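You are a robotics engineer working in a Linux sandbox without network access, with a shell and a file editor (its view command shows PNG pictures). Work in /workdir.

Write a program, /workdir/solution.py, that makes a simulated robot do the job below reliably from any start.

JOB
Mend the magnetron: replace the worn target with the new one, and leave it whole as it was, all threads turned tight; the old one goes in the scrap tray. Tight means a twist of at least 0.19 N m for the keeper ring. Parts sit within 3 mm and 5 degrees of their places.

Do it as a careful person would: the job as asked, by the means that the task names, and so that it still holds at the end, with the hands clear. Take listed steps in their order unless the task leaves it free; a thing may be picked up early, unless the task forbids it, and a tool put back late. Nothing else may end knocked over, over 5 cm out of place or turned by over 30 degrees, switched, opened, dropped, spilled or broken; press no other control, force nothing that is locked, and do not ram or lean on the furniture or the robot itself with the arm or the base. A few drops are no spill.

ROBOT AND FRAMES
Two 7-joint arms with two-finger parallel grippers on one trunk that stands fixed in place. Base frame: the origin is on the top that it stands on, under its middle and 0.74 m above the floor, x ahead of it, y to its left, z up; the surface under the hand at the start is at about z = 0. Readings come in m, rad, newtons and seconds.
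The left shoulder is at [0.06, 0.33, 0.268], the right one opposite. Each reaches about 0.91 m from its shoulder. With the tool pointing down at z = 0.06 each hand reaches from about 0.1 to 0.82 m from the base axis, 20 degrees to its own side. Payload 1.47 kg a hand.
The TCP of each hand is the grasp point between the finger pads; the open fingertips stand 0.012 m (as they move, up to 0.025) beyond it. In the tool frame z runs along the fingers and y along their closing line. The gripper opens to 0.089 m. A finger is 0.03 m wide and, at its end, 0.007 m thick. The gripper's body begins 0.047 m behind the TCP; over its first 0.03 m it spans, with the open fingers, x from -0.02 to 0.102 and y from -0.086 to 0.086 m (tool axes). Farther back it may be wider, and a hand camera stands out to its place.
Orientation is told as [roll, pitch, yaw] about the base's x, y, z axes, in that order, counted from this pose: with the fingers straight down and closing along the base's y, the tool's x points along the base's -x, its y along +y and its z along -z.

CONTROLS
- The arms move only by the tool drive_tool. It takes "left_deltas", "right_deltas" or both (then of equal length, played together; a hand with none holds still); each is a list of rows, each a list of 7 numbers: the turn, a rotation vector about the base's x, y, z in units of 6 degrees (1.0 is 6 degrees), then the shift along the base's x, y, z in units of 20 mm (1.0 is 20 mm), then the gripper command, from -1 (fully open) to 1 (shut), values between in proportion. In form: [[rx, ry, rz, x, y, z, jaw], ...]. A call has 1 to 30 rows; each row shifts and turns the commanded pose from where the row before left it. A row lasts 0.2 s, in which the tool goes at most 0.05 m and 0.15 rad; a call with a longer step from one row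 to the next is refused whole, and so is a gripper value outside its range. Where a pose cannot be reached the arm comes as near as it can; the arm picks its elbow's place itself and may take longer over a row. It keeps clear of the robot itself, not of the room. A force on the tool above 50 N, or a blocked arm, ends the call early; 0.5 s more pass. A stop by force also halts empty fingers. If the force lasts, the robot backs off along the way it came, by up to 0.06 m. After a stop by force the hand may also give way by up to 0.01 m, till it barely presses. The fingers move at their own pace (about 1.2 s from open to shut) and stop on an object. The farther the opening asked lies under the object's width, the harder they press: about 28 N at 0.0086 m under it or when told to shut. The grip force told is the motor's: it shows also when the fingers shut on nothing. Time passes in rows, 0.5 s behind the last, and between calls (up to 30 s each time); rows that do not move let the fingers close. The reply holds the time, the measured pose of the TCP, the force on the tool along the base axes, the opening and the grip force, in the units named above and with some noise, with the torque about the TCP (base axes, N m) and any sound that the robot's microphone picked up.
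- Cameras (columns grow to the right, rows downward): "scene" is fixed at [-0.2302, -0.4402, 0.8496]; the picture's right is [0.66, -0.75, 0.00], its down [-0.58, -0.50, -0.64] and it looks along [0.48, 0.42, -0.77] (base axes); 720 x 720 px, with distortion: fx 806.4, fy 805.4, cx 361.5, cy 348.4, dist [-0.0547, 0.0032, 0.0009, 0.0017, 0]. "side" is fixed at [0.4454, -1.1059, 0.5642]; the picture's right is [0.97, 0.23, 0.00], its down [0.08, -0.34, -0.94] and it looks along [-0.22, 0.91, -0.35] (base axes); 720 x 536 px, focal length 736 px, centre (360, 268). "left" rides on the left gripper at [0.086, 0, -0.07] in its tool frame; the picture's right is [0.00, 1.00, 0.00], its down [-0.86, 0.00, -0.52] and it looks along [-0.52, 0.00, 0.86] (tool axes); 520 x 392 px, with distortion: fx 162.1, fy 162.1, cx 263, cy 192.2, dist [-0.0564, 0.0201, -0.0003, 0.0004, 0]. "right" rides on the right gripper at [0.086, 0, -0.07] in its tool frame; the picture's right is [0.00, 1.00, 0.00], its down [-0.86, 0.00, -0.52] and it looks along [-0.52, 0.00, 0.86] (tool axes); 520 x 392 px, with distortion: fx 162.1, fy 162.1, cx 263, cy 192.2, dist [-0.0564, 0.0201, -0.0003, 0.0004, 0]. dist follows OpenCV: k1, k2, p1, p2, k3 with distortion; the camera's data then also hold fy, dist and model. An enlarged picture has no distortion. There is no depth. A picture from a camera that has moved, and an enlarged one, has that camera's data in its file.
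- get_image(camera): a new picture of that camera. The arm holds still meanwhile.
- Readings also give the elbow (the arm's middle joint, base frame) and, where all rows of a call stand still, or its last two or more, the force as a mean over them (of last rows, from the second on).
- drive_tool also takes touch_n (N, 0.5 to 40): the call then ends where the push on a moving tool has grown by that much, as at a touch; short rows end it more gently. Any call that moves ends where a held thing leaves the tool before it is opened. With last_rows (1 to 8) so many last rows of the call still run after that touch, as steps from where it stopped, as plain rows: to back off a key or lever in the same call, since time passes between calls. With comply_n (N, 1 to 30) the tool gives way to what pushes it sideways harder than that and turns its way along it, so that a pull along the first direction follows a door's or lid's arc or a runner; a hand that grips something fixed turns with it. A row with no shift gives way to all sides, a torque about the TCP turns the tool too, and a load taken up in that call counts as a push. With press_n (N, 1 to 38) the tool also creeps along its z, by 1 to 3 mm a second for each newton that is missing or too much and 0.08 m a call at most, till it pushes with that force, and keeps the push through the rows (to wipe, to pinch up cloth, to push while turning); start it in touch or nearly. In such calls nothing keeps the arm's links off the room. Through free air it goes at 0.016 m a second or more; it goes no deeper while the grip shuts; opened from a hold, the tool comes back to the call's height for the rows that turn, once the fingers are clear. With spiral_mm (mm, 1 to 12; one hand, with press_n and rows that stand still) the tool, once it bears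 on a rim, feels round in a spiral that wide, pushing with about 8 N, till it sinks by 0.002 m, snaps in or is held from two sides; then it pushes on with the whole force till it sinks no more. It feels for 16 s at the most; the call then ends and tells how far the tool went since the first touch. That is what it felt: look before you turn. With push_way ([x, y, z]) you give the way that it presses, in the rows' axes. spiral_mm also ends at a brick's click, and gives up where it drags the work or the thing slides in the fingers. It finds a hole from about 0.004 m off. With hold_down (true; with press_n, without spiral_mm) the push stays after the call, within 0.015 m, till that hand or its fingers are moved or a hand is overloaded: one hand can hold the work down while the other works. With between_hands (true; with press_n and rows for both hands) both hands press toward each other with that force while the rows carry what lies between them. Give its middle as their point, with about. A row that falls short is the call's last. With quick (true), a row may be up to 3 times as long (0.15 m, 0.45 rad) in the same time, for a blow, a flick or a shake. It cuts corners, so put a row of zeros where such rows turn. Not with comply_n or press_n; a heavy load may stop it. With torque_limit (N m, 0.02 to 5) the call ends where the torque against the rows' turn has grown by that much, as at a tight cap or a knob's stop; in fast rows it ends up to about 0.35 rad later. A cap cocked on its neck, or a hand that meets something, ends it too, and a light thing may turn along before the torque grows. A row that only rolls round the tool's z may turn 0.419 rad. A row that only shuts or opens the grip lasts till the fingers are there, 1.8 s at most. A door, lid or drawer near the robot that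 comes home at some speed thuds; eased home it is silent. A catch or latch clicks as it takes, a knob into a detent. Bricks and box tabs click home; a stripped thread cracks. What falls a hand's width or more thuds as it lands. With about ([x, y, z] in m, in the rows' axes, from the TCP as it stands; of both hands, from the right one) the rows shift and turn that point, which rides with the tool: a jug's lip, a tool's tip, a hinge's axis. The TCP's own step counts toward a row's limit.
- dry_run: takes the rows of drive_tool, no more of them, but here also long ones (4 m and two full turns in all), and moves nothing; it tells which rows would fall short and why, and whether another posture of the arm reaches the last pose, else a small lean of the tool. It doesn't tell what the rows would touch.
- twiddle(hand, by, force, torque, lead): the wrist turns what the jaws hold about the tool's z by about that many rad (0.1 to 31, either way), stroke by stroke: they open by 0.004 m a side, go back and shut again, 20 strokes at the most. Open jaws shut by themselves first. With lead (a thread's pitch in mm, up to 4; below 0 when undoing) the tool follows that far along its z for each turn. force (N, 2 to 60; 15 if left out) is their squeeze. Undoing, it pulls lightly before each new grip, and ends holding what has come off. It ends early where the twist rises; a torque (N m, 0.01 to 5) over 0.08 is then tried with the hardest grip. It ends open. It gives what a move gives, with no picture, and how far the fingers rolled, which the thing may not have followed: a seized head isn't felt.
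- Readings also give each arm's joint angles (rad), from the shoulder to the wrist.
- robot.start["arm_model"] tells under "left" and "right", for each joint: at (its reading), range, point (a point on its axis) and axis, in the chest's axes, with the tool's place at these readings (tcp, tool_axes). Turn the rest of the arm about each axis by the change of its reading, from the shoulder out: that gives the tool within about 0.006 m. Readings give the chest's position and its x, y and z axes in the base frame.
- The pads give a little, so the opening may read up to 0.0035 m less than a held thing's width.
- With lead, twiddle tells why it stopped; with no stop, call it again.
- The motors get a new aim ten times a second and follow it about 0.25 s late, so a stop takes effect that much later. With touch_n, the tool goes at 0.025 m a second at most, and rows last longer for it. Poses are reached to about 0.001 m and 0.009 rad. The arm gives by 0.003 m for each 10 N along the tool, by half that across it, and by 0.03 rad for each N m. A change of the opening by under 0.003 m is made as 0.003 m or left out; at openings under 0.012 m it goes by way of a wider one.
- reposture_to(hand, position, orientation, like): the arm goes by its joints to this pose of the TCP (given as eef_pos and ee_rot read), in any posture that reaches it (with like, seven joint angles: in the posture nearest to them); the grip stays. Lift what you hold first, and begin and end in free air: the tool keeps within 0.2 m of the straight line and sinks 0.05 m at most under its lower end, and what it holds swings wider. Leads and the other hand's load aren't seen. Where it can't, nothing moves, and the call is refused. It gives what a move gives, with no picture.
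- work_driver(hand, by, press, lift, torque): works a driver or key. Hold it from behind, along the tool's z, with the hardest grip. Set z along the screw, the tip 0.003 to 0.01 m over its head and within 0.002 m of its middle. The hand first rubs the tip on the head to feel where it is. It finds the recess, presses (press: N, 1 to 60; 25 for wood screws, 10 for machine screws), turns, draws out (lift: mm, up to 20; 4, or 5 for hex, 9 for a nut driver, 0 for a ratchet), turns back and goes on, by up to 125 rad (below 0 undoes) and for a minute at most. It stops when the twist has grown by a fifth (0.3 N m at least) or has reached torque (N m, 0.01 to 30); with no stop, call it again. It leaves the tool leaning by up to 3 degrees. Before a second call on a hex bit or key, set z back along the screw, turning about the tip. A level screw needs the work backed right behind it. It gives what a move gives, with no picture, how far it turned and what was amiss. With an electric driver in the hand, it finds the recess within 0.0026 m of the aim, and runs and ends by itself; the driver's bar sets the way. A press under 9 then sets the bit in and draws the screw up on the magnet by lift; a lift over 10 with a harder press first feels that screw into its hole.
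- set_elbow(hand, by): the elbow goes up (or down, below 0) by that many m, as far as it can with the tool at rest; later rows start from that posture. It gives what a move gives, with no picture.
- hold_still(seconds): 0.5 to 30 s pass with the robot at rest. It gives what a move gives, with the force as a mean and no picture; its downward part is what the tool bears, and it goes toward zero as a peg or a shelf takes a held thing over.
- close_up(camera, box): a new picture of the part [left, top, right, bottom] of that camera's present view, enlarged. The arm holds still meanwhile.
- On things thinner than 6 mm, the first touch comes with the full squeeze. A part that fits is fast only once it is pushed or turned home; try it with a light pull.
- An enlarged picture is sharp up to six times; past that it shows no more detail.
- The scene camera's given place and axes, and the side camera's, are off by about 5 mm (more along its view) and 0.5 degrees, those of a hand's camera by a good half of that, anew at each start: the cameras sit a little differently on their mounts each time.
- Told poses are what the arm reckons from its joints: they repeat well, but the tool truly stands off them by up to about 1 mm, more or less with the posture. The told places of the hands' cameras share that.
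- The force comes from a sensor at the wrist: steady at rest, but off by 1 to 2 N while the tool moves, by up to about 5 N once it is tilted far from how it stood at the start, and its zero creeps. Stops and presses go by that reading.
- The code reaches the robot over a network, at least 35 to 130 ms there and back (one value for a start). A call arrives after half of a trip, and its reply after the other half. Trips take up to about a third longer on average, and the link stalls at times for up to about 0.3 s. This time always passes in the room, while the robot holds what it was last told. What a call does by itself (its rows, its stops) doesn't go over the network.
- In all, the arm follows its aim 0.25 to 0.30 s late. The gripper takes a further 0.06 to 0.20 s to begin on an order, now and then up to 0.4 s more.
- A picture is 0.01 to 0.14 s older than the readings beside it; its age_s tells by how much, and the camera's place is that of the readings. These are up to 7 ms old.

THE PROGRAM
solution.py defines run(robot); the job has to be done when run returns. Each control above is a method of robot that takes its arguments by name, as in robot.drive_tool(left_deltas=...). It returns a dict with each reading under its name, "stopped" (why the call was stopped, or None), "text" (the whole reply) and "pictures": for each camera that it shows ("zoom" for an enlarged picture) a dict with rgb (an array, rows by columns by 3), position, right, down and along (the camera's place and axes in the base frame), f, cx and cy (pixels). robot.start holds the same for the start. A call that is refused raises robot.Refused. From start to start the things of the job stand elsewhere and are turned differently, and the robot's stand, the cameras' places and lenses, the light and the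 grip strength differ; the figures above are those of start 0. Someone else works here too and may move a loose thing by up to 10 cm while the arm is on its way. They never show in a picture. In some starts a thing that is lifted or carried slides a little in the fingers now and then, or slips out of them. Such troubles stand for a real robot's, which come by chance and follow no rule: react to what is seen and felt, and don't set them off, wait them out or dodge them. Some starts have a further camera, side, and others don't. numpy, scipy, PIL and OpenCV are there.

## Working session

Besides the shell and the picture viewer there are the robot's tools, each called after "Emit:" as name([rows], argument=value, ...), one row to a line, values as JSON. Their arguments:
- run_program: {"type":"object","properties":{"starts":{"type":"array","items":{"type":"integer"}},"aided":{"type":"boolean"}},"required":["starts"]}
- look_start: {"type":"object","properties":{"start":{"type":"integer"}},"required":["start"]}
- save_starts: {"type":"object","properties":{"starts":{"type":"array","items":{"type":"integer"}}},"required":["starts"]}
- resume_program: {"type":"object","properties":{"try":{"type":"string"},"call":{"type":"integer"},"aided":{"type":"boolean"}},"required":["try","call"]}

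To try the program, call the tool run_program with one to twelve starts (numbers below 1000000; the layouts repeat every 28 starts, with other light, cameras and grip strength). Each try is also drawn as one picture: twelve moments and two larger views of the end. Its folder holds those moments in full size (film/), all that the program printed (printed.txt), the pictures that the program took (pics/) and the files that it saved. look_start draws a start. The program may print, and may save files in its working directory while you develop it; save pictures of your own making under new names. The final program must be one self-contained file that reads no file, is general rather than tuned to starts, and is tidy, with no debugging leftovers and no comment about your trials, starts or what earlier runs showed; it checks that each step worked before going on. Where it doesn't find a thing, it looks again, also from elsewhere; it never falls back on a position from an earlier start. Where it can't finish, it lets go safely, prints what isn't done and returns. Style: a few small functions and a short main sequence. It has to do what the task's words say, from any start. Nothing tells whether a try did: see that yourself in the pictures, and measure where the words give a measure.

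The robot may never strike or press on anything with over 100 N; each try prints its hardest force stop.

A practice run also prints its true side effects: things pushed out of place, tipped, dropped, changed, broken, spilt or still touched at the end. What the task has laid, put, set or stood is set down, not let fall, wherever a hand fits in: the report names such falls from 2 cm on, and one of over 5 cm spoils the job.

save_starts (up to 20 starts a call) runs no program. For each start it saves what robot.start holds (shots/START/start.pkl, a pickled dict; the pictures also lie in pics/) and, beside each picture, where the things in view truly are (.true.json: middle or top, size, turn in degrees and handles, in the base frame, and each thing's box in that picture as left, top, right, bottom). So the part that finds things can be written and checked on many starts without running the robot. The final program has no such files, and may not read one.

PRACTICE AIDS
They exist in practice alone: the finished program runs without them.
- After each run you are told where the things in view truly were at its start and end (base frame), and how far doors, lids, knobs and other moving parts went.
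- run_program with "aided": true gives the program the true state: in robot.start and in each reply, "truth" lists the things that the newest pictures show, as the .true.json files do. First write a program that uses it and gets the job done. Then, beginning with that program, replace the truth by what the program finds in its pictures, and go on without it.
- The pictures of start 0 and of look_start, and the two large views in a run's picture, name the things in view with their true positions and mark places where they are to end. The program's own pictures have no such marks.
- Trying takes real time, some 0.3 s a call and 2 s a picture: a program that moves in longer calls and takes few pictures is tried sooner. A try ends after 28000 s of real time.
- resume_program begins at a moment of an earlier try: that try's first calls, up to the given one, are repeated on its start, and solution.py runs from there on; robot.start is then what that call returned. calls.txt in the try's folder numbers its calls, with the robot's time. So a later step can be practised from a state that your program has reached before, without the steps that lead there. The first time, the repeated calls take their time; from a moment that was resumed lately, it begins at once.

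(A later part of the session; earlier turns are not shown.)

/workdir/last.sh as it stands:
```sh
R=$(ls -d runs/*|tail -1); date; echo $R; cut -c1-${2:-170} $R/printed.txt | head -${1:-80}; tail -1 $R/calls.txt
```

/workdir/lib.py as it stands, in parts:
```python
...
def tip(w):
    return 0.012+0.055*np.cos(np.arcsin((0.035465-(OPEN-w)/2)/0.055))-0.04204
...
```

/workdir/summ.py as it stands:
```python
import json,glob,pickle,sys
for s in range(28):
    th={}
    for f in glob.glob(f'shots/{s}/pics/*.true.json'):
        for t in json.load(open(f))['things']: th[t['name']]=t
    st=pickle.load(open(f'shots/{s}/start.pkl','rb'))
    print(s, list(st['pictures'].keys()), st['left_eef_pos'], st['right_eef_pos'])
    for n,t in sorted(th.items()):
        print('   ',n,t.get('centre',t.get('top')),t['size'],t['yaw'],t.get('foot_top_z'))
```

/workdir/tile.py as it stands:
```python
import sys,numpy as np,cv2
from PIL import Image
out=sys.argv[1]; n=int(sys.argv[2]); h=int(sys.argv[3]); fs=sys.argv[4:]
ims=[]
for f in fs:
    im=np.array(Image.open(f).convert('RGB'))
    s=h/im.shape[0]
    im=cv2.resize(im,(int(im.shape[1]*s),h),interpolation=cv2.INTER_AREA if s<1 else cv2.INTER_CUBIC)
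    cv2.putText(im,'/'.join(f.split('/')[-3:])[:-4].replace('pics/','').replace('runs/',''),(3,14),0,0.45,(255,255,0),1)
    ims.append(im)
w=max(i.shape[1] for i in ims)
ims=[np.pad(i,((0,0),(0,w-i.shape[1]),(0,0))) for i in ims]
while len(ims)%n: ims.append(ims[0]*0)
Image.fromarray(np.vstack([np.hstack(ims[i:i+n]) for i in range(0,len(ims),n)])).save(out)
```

```bash
cd /workdir; cut -c1-160 runs/010_start0/printed.txt | sed 's/ rot=\[[^]]*\]//; s/ g=[0-9.]*//; s/(right hand): the force on the tool changed by as much as was asked//' | awk '/STROKES/{f=1} f' | awk '{ if ($1=="[go]" && !( $2>196 && $2<235)) next; print }' | head -135 | cut -c1-135
```

```text
STROKES 10
[touch] 180.8 p=[0.1095, 0.1098, 0.0231] F=[0.2, 0.3, -0.1] T=[-0.01, -0.03, 0.02] w=0.0508 e=[0. 0. 0.]
      stopped in row 6 
[still] 181.8 p=[0.1095, 0.1098, 0.0231] F=[0.3, 0.5, -0.1] T=[-0.01, -0.01, 0.03] w=0.0508 e=[0. 0. 0.]
[grip] 183.6 p=[0.1094, 0.1099, 0.0231] F=[0.0, -0.1, -0.1] T=[0.0, 0.0, 0.01] w=0.0671 e=[-0.1  0.1  0. ]
[down] 189.8 p=[0.2103, -0.0198, 0.0864] F=[0.0, -0.3, 0.0] T=[0.04, 0.0, 0.01] w=0.054 e=[ 0.3  0.2 -0.1]
[grip] 191.6 p=[0.2102, -0.0199, 0.0864] F=[-1.2, -0.2, 0.4] T=[0.01, 0.04, 0.0] w=0.038 e=[ 0.2  0.1 -0.1]
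[still] 192.6 p=[0.2102, -0.0199, 0.0864] F=[-1.1, 0.1, 0.1] T=[-0.02, 0.04, -0.01] w=0.038 e=[ 0.2  0.1 -0.1]
[pull] 193.8 p=[0.2105, -0.0195, 0.0884] F=[0.1, -0.2, -0.4] T=[0.02, 0.02, 0.0] w=0.038 e=[ 0.5  0.5 -0.1]
[pull] 195.0 p=[0.2108, -0.0193, 0.0902] F=[0.0, -0.2, -0.4] T=[0.01, -0.01, 0.01] w=0.038 e=[ 0.8  0.7 -0.3]
[go] 196.4 p=[0.2104, -0.0201, 0.1904] F=[0.0, 0.2, -0.2] T=[-0.04, 0.0, 0.0] w=0.038 e=[ 0.4 -0.1  0.4]
[go] 198.4 p=[0.2155, 0.1811, 0.1904] F=[0.1, -0.1, -0.5] T=[0.01, 0.02, 0.01] w=0.038 e=[0.5 1.1 0.4]
[go] 200.2 p=[0.2158, 0.1806, 0.0394] F=[-0.1, 0.2, -0.1] T=[-0.03, -0.01, 0.0] w=0.038 e=[0.8 0.6 0.9]
[touch] 202.2 p=[0.2156, 0.181, 0.0303] F=[0.2, 0.0, 0.1] T=[-0.02, 0.0, 0.01] w=0.038 e=[0. 0. 0.]
      stopped in row 6 
[still] 203.2 p=[0.2155, 0.181, 0.0303] F=[0.2, -0.1, 0.0] T=[-0.02, 0.01, 0.0] w=0.038 e=[-0.1  0.   0. ]
[grip] 204.8 p=[0.2163, 0.1804, 0.0303] F=[0.2, 0.0, -0.1] T=[-0.03, 0.03, 0.01] w=0.0536 e=[ 0.7 -0.6  0. ]
[go] 206.6 p=[0.2156, 0.1803, 0.1896] F=[0.1, -0.1, -0.4] T=[-0.01, 0.0, 0.0] w=0.0536 e=[ 0.  -0.7 -0.4]
[go] 209.9 p=[0.0677, -0.1632, 0.1898] F=[0.0, 0.1, 0.0] T=[-0.02, 0.01, 0.01] w=0.0536 e=[ 0.7 -1.2 -0.2]
[go] 212.2 p=[0.0674, -0.1624, 0.073] F=[0.0, 0.1, -0.3] T=[-0.02, 0.0, 0.01] w=0.0536 e=[ 0.4 -0.4 -0. ]
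[down] 214.0 p=[0.0671, -0.1616, 0.0536] F=[-0.1, 0.1, -0.1] T=[-0.04, -0.02, 0.0] w=0.0536 e=[0.1 0.4 0.6]
[grip] 216.6 p=[0.0678, -0.1628, 0.0539] F=[0.1, -0.1, 0.1] T=[0.0, 0.0, 0.0] w=0.038 e=[ 0.8 -0.8  0.9]
[still] 217.6 p=[0.0676, -0.1627, 0.0539] F=[-0.3, -0.1, 0.2] T=[0.0, -0.03, 0.0] w=0.038 e=[ 0.6 -0.7  0.9]
[pull] 218.8 p=[0.0675, -0.1627, 0.0548] F=[0.1, -0.1, -0.3] T=[-0.01, 0.02, -0.01] w=0.038 e=[ 0.5 -0.7 -0.2]
[go] 220.6 p=[0.0672, -0.1638, 0.1903] F=[-0.2, 0.2, -0.2] T=[-0.04, -0.03, 0.0] w=0.0245 e=[0. 0. 0.]
      heard: thud | stopped in row 5 (right hand): the held thing left the tool; the commanded pose is now the measured one
[go] 222.6 p=[0.2105, -0.0202, 0.1907] F=[0.0, -0.2, -0.3] T=[0.01, 0.0, -0.01] w=0.0 e=[ 0.5 -0.2  0.7]
[go] 224.7 p=[0.2102, -0.0191, 0.0949] F=[0.1, 0.2, 0.2] T=[-0.05, 0.02, 0.0] w=0.0 e=[0.2 0.9 1.9]
     T new target [0.026, -0.192, 0.003] [0.038, 0.038, 0.006] -119.0 0 [0.0, 0.006]
[touch] 228.0 p=[0.2102, -0.0195, 0.0848] F=[0.0, -0.2, 0.5] T=[0.0, 0.02, 0.01] w=0.0 e=[0. 0. 0.]
      stopped in row 11 
[still] 229.1 p=[0.2102, -0.0195, 0.0848] F=[0.1, -0.2, 0.4] T=[0.01, 0.02, 0.0] w=0.0 e=[0. 0. 0.]
     T new target [0.026, -0.192, 0.003] [0.038, 0.038, 0.006] -119.0 0 [0.0, 0.006]
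[press] 230.3 p=[0.2102, -0.0194, 0.0848] F=[-0.2, -2.1, 5.3] T=[0.01, 0.02, 0.01] w=0.0 e=[0.  0.1 2. ]
[press] 231.5 p=[0.2102, -0.0195, 0.0848] F=[-0.4, -4.2, 10.1] T=[0.0, 0.04, -0.01] w=0.0 e=[0. 0. 4.]
[press] 232.7 p=[0.2102, -0.0195, 0.0847] F=[-0.6, -6.0, 14.9] T=[-0.05, 0.07, 0.01] w=0.0 e=[0.  0.  5.9]
[press] 233.9 p=[0.2102, -0.0195, 0.0847] F=[-0.8, -7.8, 19.7] T=[-0.1, 0.08, -0.01] w=0.0 e=[0.  0.  7.9]
[press] 235.1 p=[0.2102, -0.0195, 0.0847] F=[-1.0, -9.7, 24.7] T=[-0.16, 0.09, -0.01] w=0.0 e=[0.  0.  9.9]
     T new target [0.026, -0.192, 0.003] [0.038, 0.038, 0.006] -119.0 0 [0.0, 0.006]
[unpress] 237.0 p=[0.21, -0.0194, 0.0848] F=[-0.1, -0.1, 0.5] T=[-0.03, 0.02, 0.01] w=0.0 e=[-0.2  0.1 -0.9]
[pull] 237.8 p=[0.2099, -0.0197, 0.0861] F=[-0.1, 0.1, -0.1] T=[-0.03, -0.01, 0.0] w=0.0 e=[-0.3 -0.2 -0.6]
[back] 238.8 p=[0.2104, -0.0194, 0.0848] F=[-0.1, -0.6, 1.2] T=[-0.01, -0.02, 0.02] w=0.0 e=[0.2 0.1 0.1]
[grip] 240.7 p=[0.2104, -0.0195, 0.0842] F=[0.3, -0.1, -0.1] T=[0.0, 0.04, -0.02] w=0.054 e=[ 0.2  0.  -0.5]
     T new target [0.026, -0.192, 0.003] [0.038, 0.038, 0.006] -119.0 0 [0.0, 0.006]
[down] 248.3 p=[0.1103, 0.1103, 0.0249] F=[-0.1, -0.2, 0.0] T=[0.02, -0.02, 0.0] w=0.0671 e=[ 0.3  0.3 -0.5]
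[grip] 250.1 p=[0.1101, 0.1104, 0.0249] F=[-0.1, 0.0, 0.0] T=[0.03, -0.04, 0.0] w=0.0508 e=[ 0.1  0.4 -0.5]
[still] 251.2 p=[0.1101, 0.1105, 0.0249] F=[0.0, -0.1, 0.4] T=[0.02, -0.04, 0.0] w=0.0508 e=[ 0.1  0.5 -0.5]
[pull] 252.2 p=[0.11, 0.11, 0.0269] F=[0.1, -0.1, -0.8] T=[-0.01, 0.01, -0.02] w=0.0508 e=[ 0.   0.  -0.5]
[touch] 260.8 p=[0.2094, -0.0192, 0.0852] F=[-0.8, 1.0, -1.1] T=[0.04, 0.0, 0.01] w=0.0508 e=[0. 0. 0.]
      stopped in row 12 
[still] 261.8 p=[0.2095, -0.0192, 0.0854] F=[-1.8, 2.1, -0.9] T=[0.06, 0.05, 0.0] w=0.0508 e=[0.1 0.  0.2]
     T keeper ring [0.21, -0.02, 0.067] [0.051, 0.051, 0.015] 26.0 0 [0.059, 0.075]
[turn] 265.5 p=[0.2098, -0.0194, 0.0838] F=[0.9, 5.0, -4.1] T=[-0.13, -0.07, -0.01] w=0.0508 e=[-0.2  0.6 -0.3]
[still] 266.6 p=[0.2098, -0.0195, 0.0839] F=[1.0, 2.7, -0.8] T=[0.27, 0.2, -0.04] w=0.0508 e=[-0.2  0.5 -0.2]
     T keeper ring [0.21, -0.02, 0.065] [0.051, 0.051, 0.015] -94.0 0 [0.057, 0.072]
[grip] 268.5 p=[0.2099, -0.0195, 0.0839] F=[0.1, 0.0, -0.4] T=[-0.02, 0.02, -0.01] w=0.0619 e=[-0.1  0.5 -0.2]
[grip] 272.1 p=[0.2108, -0.0197, 0.084] F=[0.1, 4.5, -0.1] T=[-0.03, 0.04, -0.02] w=0.0511 e=[ 0.8  0.3 -0.1]
[turn] 275.6 p=[0.2092, -0.0198, 0.0833] F=[-3.5, 3.3, -0.2] T=[0.15, 0.14, -0.03] w=0.0511 e=[-0.8  0.2 -0.4]
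[still] 276.7 p=[0.2093, -0.0198, 0.0833] F=[-4.1, 7.2, 0.0] T=[-0.25, -0.18, 0.05] w=0.0511 e=[-0.7  0.2 -0.4]
     T keeper ring [0.21, -0.02, 0.065] [0.051, 0.051, 0.015] 146.0 0 [0.057, 0.072]
[grip] 278.4 p=[0.2103, -0.0211, 0.0836] F=[-0.1, 0.1, -0.3] T=[-0.03, -0.01, 0.0] w=0.0616 e=[ 0.3 -1.1 -0.1]
[grip] 281.8 p=[0.2111, -0.0199, 0.0841] F=[1.9, 2.0, -0.1] T=[0.02, -0.03, 0.01] w=0.0508 e=[1.1 0.1 0.4]
[turn] 285.4 p=[0.2087, -0.0199, 0.0836] F=[-4.6, 0.7, 0.6] T=[0.25, 0.2, -0.03] w=0.0508 e=[-1.3  0.1  0.2]
[still] 286.4 p=[0.2088, -0.0199, 0.0836] F=[-6.7, 3.8, 0.1] T=[0.01, 0.06, 0.04] w=0.0508 e=[-1.2  0.1  0.2]
[grip] 288.4 p=[0.2088, -0.0198, 0.0835] F=[-0.1, 0.0, -0.1] T=[-0.01, -0.01, 0.0] w=0.0625 e=[-1.2  0.2  0.1]
[grip] 292.0 p=[0.2107, -0.0198, 0.0836] F=[0.1, 4.1, -0.1] T=[0.02, -0.02, -0.01] w=0.0508 e=[0.7 0.2 0.2]
[turn] 295.6 p=[0.209, -0.0197, 0.0833] F=[-2.8, 1.7, 1.7] T=[0.16, 0.12, 0.0] w=0.0508 e=[-1.   0.3  0.2]
[still] 296.7 p=[0.2091, -0.0197, 0.0833] F=[-2.6, 4.6, -0.1] T=[0.0, -0.01, -0.02] w=0.0508 e=[-0.9  0.3  0.2]
[grip] 298.7 p=[0.2091, -0.0197, 0.0832] F=[-0.2, 0.1, -0.3] T=[-0.03, -0.03, 0.0] w=0.0619 e=[-0.9  0.3  0.1]
[grip] 302.3 p=[0.2108, -0.0198, 0.0842] F=[2.0, 1.5, -0.2] T=[0.13, -0.09, -0.01] w=0.0511 e=[0.8 0.2 1.1]
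[turn] 305.9 p=[0.2091, -0.0198, 0.0838] F=[-3.7, 5.1, -0.1] T=[0.03, 0.01, 0.04] w=0.0511 e=[-0.9  0.2  1.1]
[still] 306.9 p=[0.209, -0.0198, 0.0838] F=[-3.0, 3.1, 0.4] T=[0.15, 0.02, -0.02] w=0.0511 e=[-1.   0.2  1.1]
[grip] 308.9 p=[0.209, -0.0198, 0.0838] F=[0.1, 0.0, -0.1] T=[0.01, 0.01, 0.01] w=0.0616 e=[-1.   0.2  1.1]
[grip] 312.5 p=[0.2109, -0.0197, 0.0843] F=[0.9, -0.3, 3.0] T=[0.14, -0.21, 0.0] w=0.0508 e=[0.9 0.3 1.6]
[turn] 316.1 p=[0.2087, -0.0198, 0.084] F=[-3.6, 5.7, -0.1] T=[-0.06, 0.03, 0.04] w=0.0508 e=[-1.3  0.2  1.6]
[still] 317.2 p=[0.2087, -0.0198, 0.084] F=[-3.1, 3.0, 0.4] T=[0.15, 0.01, -0.03] w=0.0508 e=[-1.3  0.2  1.6]
[grip] 319.2 p=[0.2087, -0.0198, 0.084] F=[0.0, 0.1, 0.0] T=[-0.02, -0.01, 0.0] w=0.0625 e=[-1.3  0.2  1.6]
[grip] 322.7 p=[0.2106, -0.0198, 0.0837] F=[0.6, 4.8, -0.1] T=[-0.03, 0.08, 0.0] w=0.0508 e=[0.6 0.2 1.3]
[turn] 326.4 p=[0.2091, -0.0198, 0.0835] F=[-3.6, 5.7, -0.1] T=[-0.23, -0.11, 0.04] w=0.0508 e=[-0.9  0.2  1.4]
[still] 327.5 p=[0.2091, -0.0198, 0.0835] F=[-3.4, 3.4, -0.1] T=[0.08, 0.03, 0.0] w=0.0508 e=[-0.9  0.2  1.4]
[grip] 329.5 p=[0.2091, -0.0198, 0.0834] F=[0.0, 0.0, -0.2] T=[0.0, 0.01, 0.01] w=0.0619 e=[-0.9  0.2  1.3]
[grip] 332.9 p=[0.2111, -0.0196, 0.0844] F=[-0.1, 3.1, 1.1] T=[0.01, 0.03, 0.0] w=0.0511 e=[1.1 0.4 2.3]
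[turn] 336.5 p=[0.209, -0.0198, 0.0838] F=[-1.5, 3.0, 0.0] T=[0.03, -0.04, 0.05] w=0.0511 e=[-1.   0.2  2. ]
[still] 337.6 p=[0.209, -0.0198, 0.0838] F=[-1.4, 3.3, -0.1] T=[0.0, -0.01, 0.04] w=0.0511 e=[-1.   0.2  2. ]
[grip] 339.1 p=[0.21, -0.0207, 0.0834] F=[0.1, -0.2, -0.1] T=[0.03, 0.02, 0.0] w=0.0625 e=[-0.  -0.7  1.6]
[grip] 342.7 p=[0.2107, -0.0195, 0.0845] F=[-0.3, 3.0, 1.2] T=[0.07, 0.02, 0.02] w=0.0508 e=[0.7 0.5 2.7]
[turn] 346.3 p=[0.209, -0.0198, 0.084] F=[-3.1, 5.0, -0.2] T=[0.0, -0.01, 0.04] w=0.0508 e=[-1.   0.2  2.6]
[still] 347.4 p=[0.209, -0.0198, 0.084] F=[-3.1, 5.6, -0.1] T=[-0.05, -0.01, 0.03] w=0.0508 e=[-1.   0.2  2.6]
[grip] 349.2 p=[0.209, -0.0197, 0.084] F=[-0.4, 0.2, 0.1] T=[-0.03, -0.07, 0.0] w=0.0625 e=[-1.   0.3  2.6]
[grip] 352.9 p=[0.2108, -0.0198, 0.0838] F=[2.0, 2.2, -0.2] T=[0.01, 0.0, 0.0] w=0.0508 e=[0.8 0.2 2.4]
[turn] 355.6 p=[0.2097, -0.0204, 0.0836] F=[-1.0, 0.2, 0.2] T=[0.04, 0.0, -0.33] w=0.0508 e=[0. 0. 0.]
      stopped in row 9 (right hand): the torque grew by the amount asked; the commanded pose is now the measured one
[still] 356.6 p=[0.2097, -0.0204, 0.0836] F=[-0.8, -0.4, 0.0] T=[0.03, -0.02, -0.33] w=0.0508 e=[0. 0. 0.]
     T keeper ring [0.21, -0.02, 0.062] [0.051, 0.051, 0.015] -42.0 0 [0.055, 0.07]
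[grip] 358.3 p=[0.2097, -0.0204, 0.0835] F=[0.1, -0.2, -0.3] T=[0.02, 0.02, 0.0] w=0.0619 e=[ 0.   0.  -0.1]
[down] 364.5 p=[0.3306, 0.0701, 0.0439] F=[-0.1, 0.2, 0.0] T=[-0.01, -0.02, 0.01] w=0.0752 e=[ 0.6  0.1 -0.1]
[grip] 366.2 p=[0.3304, 0.07, 0.0435] F=[0.1, 0.1, 0.4] T=[-0.03, 0.03, 0.02] w=0.0592 e=[ 0.4  0.  -0.5]
[still] 367.3 p=[0.3304, 0.07, 0.0435] F=[-0.3, -0.1, 0.3] T=[-0.01, -0.05, 0.0] w=0.0592 e=[ 0.4  0.  -0.5]
[pull] 368.5 p=[0.3302, 0.0698, 0.0449] F=[-0.1, -0.2, -2.4] T=[0.03, -0.03, 0.0] w=0.0592 e=[ 0.2 -0.2 -1.1]
     T ground shield [0.211, -0.02, 0.099] [0.059, 0.059, 0.05] -90.0 0 [0.074, 0.124]
[touch] 383.1 p=[0.2102, -0.0201, 0.0774] F=[0.1, -0.1, -2.5] T=[0.01, 0.03, 0.01] w=0.0592 e=[0. 0. 0.]
      stopped in row 14 
[still] 384.2 p=[0.2103, -0.02, 0.0776] F=[0.1, -0.3, -2.4] T=[0.05, 0.01, 0.0] w=0.0592 e=[0.1 0.1 0.2]
     T ground shield [0.21, -0.02, 0.059] [0.059, 0.059, 0.05] -90.0 0 [0.034, 0.084]
[press] 385.5 p=[0.2101, -0.0198, 0.0772] F=[-0.8, -1.8, 2.2] T=[0.01, 0.01, 0.02] w=0.0592 e=[-0.1  0.3  1.8]
[press] 386.7 p=[0.2101, -0.0197, 0.0771] F=[-2.0, -4.9, 9.1] T=[-0.09, 0.0, 0.04] w=0.0592 e=[-0.1  0.4  3.7]
[press] 387.9 p=[0.2101, -0.0195, 0.0764] F=[-2.9, -6.8, 14.0] T=[-0.13, 0.06, 0.05] w=0.0592 e=[-0.1  0.6  5. ]
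[press] 389.1 p=[0.2103, -0.0185, 0.0742] F=[-4.7, -5.3, 14.4] T=[-0.07, 0.14, 0.0] w=0.0592 e=[0.1 1.6 4.8]
[press] 390.2 p=[0.2099, -0.0183, 0.0736] F=[-3.7, -5.5, 15.5] T=[-0.11, 0.07, 0.01] w=0.0592 e=[-0.3  1.8  6.2]
     T ground shield [0.21, -0.02, 0.058] [0.059, 0.059, 0.05] -90.0 0 [0.033, 0.083]
[unpress] 391.7 p=[0.2098, -0.0185, 0.0739] F=[-0.1, -0.2, -2.3] T=[0.03, -0.02, 0.01] w=0.0592 e=[-0.1 -0.2 -0.7]
[pull] 392.5 p=[0.2098, -0.0186, 0.0745] F=[-0.1, -0.2, -2.5] T=[0.02, 0.0, 0.0] w=0.0592 e=[-0.1 -0.3 -1.1]
[back] 393.5 p=[0.2101, -0.0182, 0.0737] F=[-1.0, -0.5, 0.1] T=[0.03, -0.02, 0.0] w=0.0592 e=[0.2 0.1 0.1]
[grip] 395.1 p=[0.2102, -0.0182, 0.0726] F=[0.1, 0.1, -0.2] T=[-0.02, 0.01, 0.01] w=0.0749 e=[ 0.3  0.1 -1. ]
     T ground shield [0.21, -0.02, 0.058] [0.059, 0.059, 0.05] -90.0 0 [0.033, 0.083]
[down] 401.1 p=[0.2198, -0.1496, 0.0287] F=[0.5, 0.0, -0.2] T=[0.0, 0.08, 0.0] w=0.0677 e=[-0.2  0.4 -0.6]
[grip] 402.9 p=[0.2198, -0.1496, 0.0286] F=[-0.3, -0.4, 0.7] T=[0.04, 0.01, 0.01] w=0.052 e=[-0.2  0.4 -0.7]
[still] 404.0 p=[0.2198, -0.1496, 0.0286] F=[-0.1, -0.3, 1.0] T=[-0.03, 0.05, 0.01] w=0.052 e=[-0.2  0.4 -0.7]
[pull] 405.2 p=[0.2198, -0.1499, 0.0306] F=[0.0, -0.2, -1.1] T=[0.03, 0.0, 0.0] w=0.052 e=[-0.2  0.1 -0.7]
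     T chimney [0.211, -0.02, 0.098] [0.052, 0.052, 0.024] -87.0 0 [0.086, 0.11]
[touch] 413.4 p=[0.2096, -0.0196, 0.106] F=[-0.2, -0.5, 0.8] T=[0.02, -0.01, 0.01] w=0.052 e=[0. 0. 0.]
      stopped in row 15 
[still] 414.5 p=[0.2096, -0.0196, 0.106] F=[-0.2, -0.1, 0.1] T=[0.0, -0.01, 0.01] w=0.052 e=[0. 0. 0.]
     T chimney [0.21, -0.02, 0.088] [0.052, 0.052, 0.024] -87.0 0 [0.076, 0.1]
[press] 415.8 p=[0.21, -0.0187, 0.106] F=[-0.5, -1.7, 4.9] T=[-0.01, 0.04, 0.01] w=0.052 e=[0.4 0.9 2. ]
[press] 417.0 p=[0.2099, -0.0185, 0.1059] F=[-0.5, -3.0, 9.4] T=[-0.06, 0.01, 0.03] w=0.052 e=[0.3 1.1 3.9]
[press] 418.2 p=[0.2101, -0.0182, 0.1055] F=[-2.2, -3.5, 13.4] T=[-0.05, 0.08, -0.01] w=0.052 e=[0.5 1.4 5.5]
[press] 419.3 p=[0.2103, -0.0178, 0.1046] F=[-2.6, -3.4, 15.1] T=[-0.08, 0.12, -0.04] w=0.052 e=[0.7 1.8 6.6]
[press] 420.5 p=[0.2103, -0.0175, 0.1029] F=[-1.9, -3.4, 15.5] T=[-0.01, 0.11, -0.04] w=0.052 e=[0.7 2.1 6.9]
     T chimney [0.211, -0.018, 0.088] [0.052, 0.052, 0.024] -86.0 1 [0.075, 0.101]
[unpress] 422.2 p=[0.2105, -0.0177, 0.104] F=[-0.3, -0.9, 1.2] T=[0.07, -0.01, 0.01] w=0.052 e=[ 0.2 -0.2  0.1]
[pull] 423.0 p=[0.2102, -0.0182, 0.1045] F=[-0.1, -0.6, -1.2] T=[-0.04, 0.04, -0.01] w=0.052 e=[-0.1 -0.7 -0.4]
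[back] 424.0 p=[0.2103, -0.018, 0.1041] F=[-1.2, -2.3, 2.2] T=[0.04, 0.0, 0.0] w=0.052 e=[-0.  -0.5  1.2]
[grip] 426.0 p=[0.2103, -0.018, 0.1041] F=[0.1, -0.2, -0.4] T=[0.02, 0.03, -0.01] w=0.068 e=[-0.  -0.5  1.2]
     T chimney [0.21, -0.019, 0.088] [0.052, 0.052, 0.024] -86.0 0 [0.076, 0.1]
```

```bash
cd /workdir; python tile.py my/c.png 5 280 shots/{1,3,4,5,7,9,11,13,15,16,18,20,22,25,27}/pics/000_right.png; python - <<'E'
import pickle,numpy as np
for s in range(0,28):
    st=pickle.load(open(f'shots/{s}/start.pkl','rb'))
    o=[]
    for c in ['left','right','scene']:
        im=st['pictures'][c]['rgb'].reshape(-1,3).astype(float)
        m=(im[:,2]>im[:,0]*1.25)&(im[:,2]>60)
        o.append(np.median(im[m],0).astype(int).tolist())
    print(s,o,st['left_joint angles'][6],st['right_joint angles'][6], st['pictures']['left']['dist'][:2])
E
```

```text
0 [[102, 136, 163], [109, 143, 170], [80, 120, 150]] -2.414 -2.409 [-0.0564  0.0201]
1 [[92, 125, 148], [98, 130, 154], [84, 117, 146]] -2.496 -2.424 [-0.0564  0.0201]
2 [[112, 147, 176], [118, 149, 175], [105, 142, 165]] -2.475 -2.409 [-0.0564  0.0201]
3 [[82, 113, 138], [95, 124, 145], [98, 135, 164]] -2.686 -2.407 [-0.0564  0.0201]
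4 [[89, 123, 145], [104, 132, 152], [90, 132, 163]] -2.484 2.48 [-0.0564  0.0201]
5 [[105, 132, 153], [122, 155, 177], [99, 136, 164]] 2.429 -2.203 [-0.0564  0.0201]
6 [[120, 151, 172], [110, 146, 170], [116, 152, 177]] 2.527 -2.431 [-0.0564  0.0201]
7 [[89, 124, 149], [100, 132, 158], [78, 122, 155]] -2.334 2.47 [-0.0564  0.0201]
8 [[104, 138, 161], [100, 131, 154], [89, 127, 155]] -2.414 -2.402 [-0.0564  0.0201]
9 [[112, 146, 170], [95, 128, 153], [88, 121, 147]] 2.477 -2.435 [-0.0564  0.0201]
10 [[90, 122, 148], [99, 126, 144], [101, 141, 169]] -2.463 -2.405 [-0.0564  0.0201]
11 [[84, 121, 151], [91, 119, 139], [83, 118, 146]] -2.482 2.721 [-0.0564  0.0201]
12 [[112, 153, 185], [98, 133, 160], [82, 118, 143]] 2.56 -2.281 [-0.0564  0.0201]
13 [[110, 140, 164], [107, 143, 171], [88, 122, 148]] 2.473 -2.423 [-0.0564  0.0201]
14 [[85, 113, 136], [101, 140, 170], [80, 113, 138]] 2.484 -2.423 [-0.0564  0.0201]
15 [[95, 126, 149], [97, 129, 152], [80, 115, 145]] 2.592 -2.241 [-0.0564  0.0201]
16 [[75, 103, 127], [111, 140, 163], [83, 118, 143]] -2.424 2.557 [-0.0564  0.0201]
17 [[119, 151, 175], [92, 125, 150], [78, 110, 135]] 2.492 -2.412 [-0.0564  0.0201]
18 [[89, 122, 149], [96, 126, 149], [82, 119, 146]] -2.183 2.653 [-0.0564  0.0201]
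19 [[109, 145, 178], [89, 131, 165], [77, 110, 137]] 2.574 -2.26 [-0.0564  0.0201]
20 [[97, 122, 139], [95, 124, 146], [82, 115, 139]] 2.475 -2.234 [-0.0564  0.0201]
21 [[98, 127, 152], [116, 144, 164], [84, 115, 135]] -2.569 -2.417 [-0.0564  0.0201]
22 [[113, 142, 165], [105, 138, 165], [82, 115, 143]] 2.436 -2.243 [-0.0564  0.0201]
23 [[102, 140, 169], [101, 126, 142], [79, 117, 148]] -2.454 -2.323 [-0.0564  0.0201]
24 [[110, 150, 180], [103, 141, 170], [106, 144, 176]] -2.456 -2.423 [-0.0564  0.0201]
25 [[103, 141, 170], [101, 132, 152], [116, 145, 166]] 2.672 -2.253 [-0.0564  0.0201]
26 [[95, 135, 165], [93, 126, 151], [85, 123, 153]] -2.342 -2.461 [-0.0564  0.0201]
27 [[104, 137, 161], [92, 122, 142], [82, 115, 142]] -2.464 -2.426 [-0.0564  0.0201]
```

View /workdir/my/c.png

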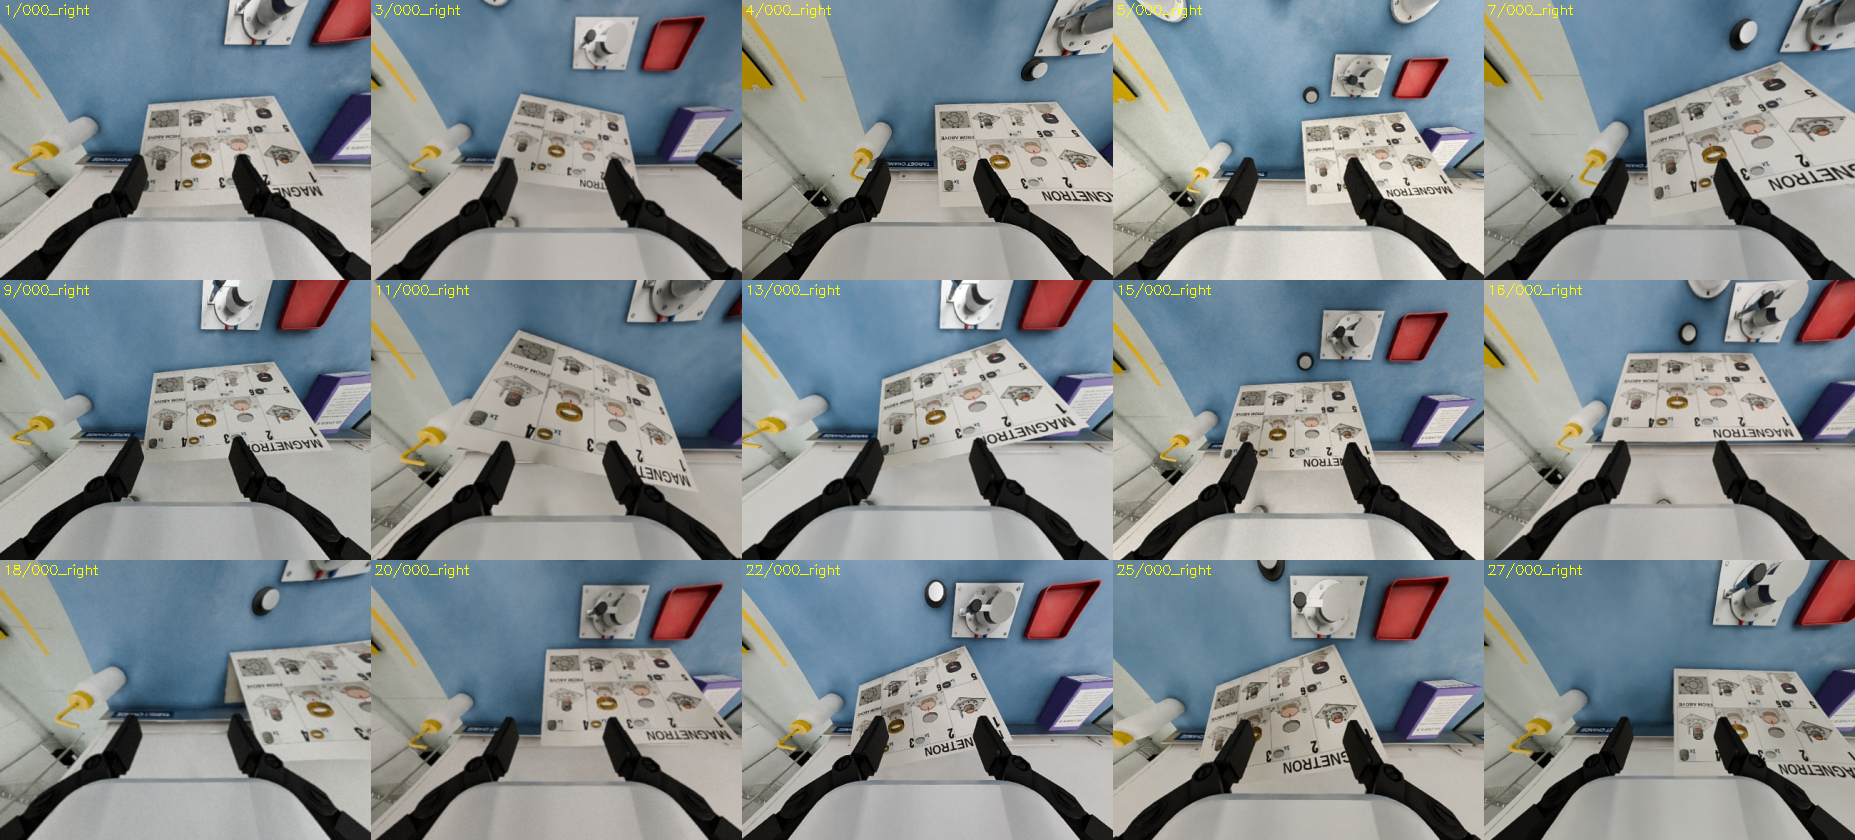

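```bash
cd /workdir
cat > ik.py <<'E'
import pickle,numpy as np
from scipy.spatial.transform import Rotation as Rot
st=pickle.load(open('shots/0/start.pkl','rb'))
def fk(h,q):
    m=st['arm_model'][h]; R=np.eye(3); t=np.zeros(3); pts=[]
    for p,a,q0,qq in zip(m['point'],m['axis'],m['at'],q):
        p=np.array(p);a=np.array(a)/np.linalg.norm(a)
        pts.append(R@p+t)
        Rj=Rot.from_rotvec(a*(qq-q0)).as_matrix()
        t=R@(p-Rj@p)+t; R=R@Rj
    return R@np.array(m['tcp'])+t+[0,0,0.268], R@np.array(m['tool_axes']).T, np.array(pts)+[0,0,0.268]
if __name__=='__main__':
    from scipy.optimize import least_squares
    for z in [0.025,0.08,0.18,0.33]:
        for r in [0.15,0.17,0.19,0.21,0.25,0.3,0.5,0.65,0.7,0.73,0.76]:
            def f(x):
                p,R,_=fk('right',[0,x[0],0,x[1],0,x[2],0]); return [p[0]-0.06-r,p[2]-z,R[0,2]]
            s=least_squares(f,[-0.3,2.4,1.0]); print(z,r,np.round(s.x,2),round(s.cost,6),end=' | ')
        print()
E
python ik.py
```

```text
0.025 0.15 [-0.95  3.38  0.71] 0.0 | 0.025 0.17 [-0.7   3.3   0.54] 0.0 | 0.025 0.19 [-0.53  3.23  0.45] 0.0 | 0.025 0.21 [-0.42  3.16  0.4 ] 0.0 | 0.025 0.25 [-0.24  3.02  0.36] 0.0 | 0.025 0.3 [-0.08  2.85  0.36] 0.0 | 0.025 0.5 [0.43 2.12 0.59] 0.0 | 0.025 0.65 [0.86 1.37 0.91] 0.0 | 0.025 0.7 [1.09 0.96 1.1 ] 0.0 | 0.025 0.73 [1.39 0.4  1.35] 1.3e-05 | 0.025 0.76 [1.39 0.4  1.34] 0.000587 | 
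0.08 0.15 [-1.32  3.3   1.16] 0.0 | 0.08 0.17 [-1.08  3.24  0.98] 0.0 | 0.08 0.19 [-0.89  3.18  0.86] 0.0 | 0.08 0.21 [-0.74  3.12  0.77] 0.0 | 0.08 0.25 [-0.51  2.99  0.66] 0.0 | 0.08 0.3 [-0.3   2.83  0.61] 0.0 | 0.08 0.5 [0.31 2.11 0.73] 0.0 | 0.08 0.65 [0.77 1.35 1.02] 0.0 | 0.08 0.7 [1.02 0.92 1.2 ] 0.0 | 0.08 0.73 [1.3  0.4  1.44] 3e-05 | 0.08 0.76 [1.31 0.4  1.42] 0.000672 | 
0.18 0.15 [-1.35  3.02  1.47] 0.0 | 0.18 0.17 [-1.22  2.99  1.37] 0.0 | 0.18 0.19 [-1.09  2.95  1.28] 0.0 | 0.18 0.21 [-0.98  2.91  1.21] 0.0 | 0.18 0.25 [-0.77  2.82  1.09] 0.0 | 0.18 0.3 [-0.54  2.68  1.  ] 0.0 | 0.18 0.5 [0.15 2.   0.99] 0.0 | 0.18 0.65 [0.68 1.22 1.24] 0.0 | 0.18 0.7 [1.01 0.64 1.49] 0.0 | 0.18 0.73 [1.16 0.4  1.58] 0.000277 | 0.18 0.76 [1.17 0.4  1.56] 0.001341 | 
0.33 0.15 [-1.16  2.53  1.77] 0.0 | 0.33 0.17 [-1.08  2.51  1.71] 0.0 | 0.33 0.19 [-1.01  2.49  1.66] 0.0 | 0.33 0.21 [-0.94  2.46  1.61] 0.0 | 0.33 0.25 [-0.79  2.4   1.53] 0.0 | 0.33 0.3 [-0.61  2.29  1.46] 0.0 | 0.33 0.5 [0.07 1.66 1.41] 0.0 | 0.33 0.65 [0.9  0.4  1.84] 4e-06 | 0.33 0.7 [0.93 0.4  1.8 ] 0.001059 | 0.33 0.73 [0.95 0.4  1.77] 0.002605 | 0.33 0.76 [0.97 0.4  1.75] 0.004857 | 
```

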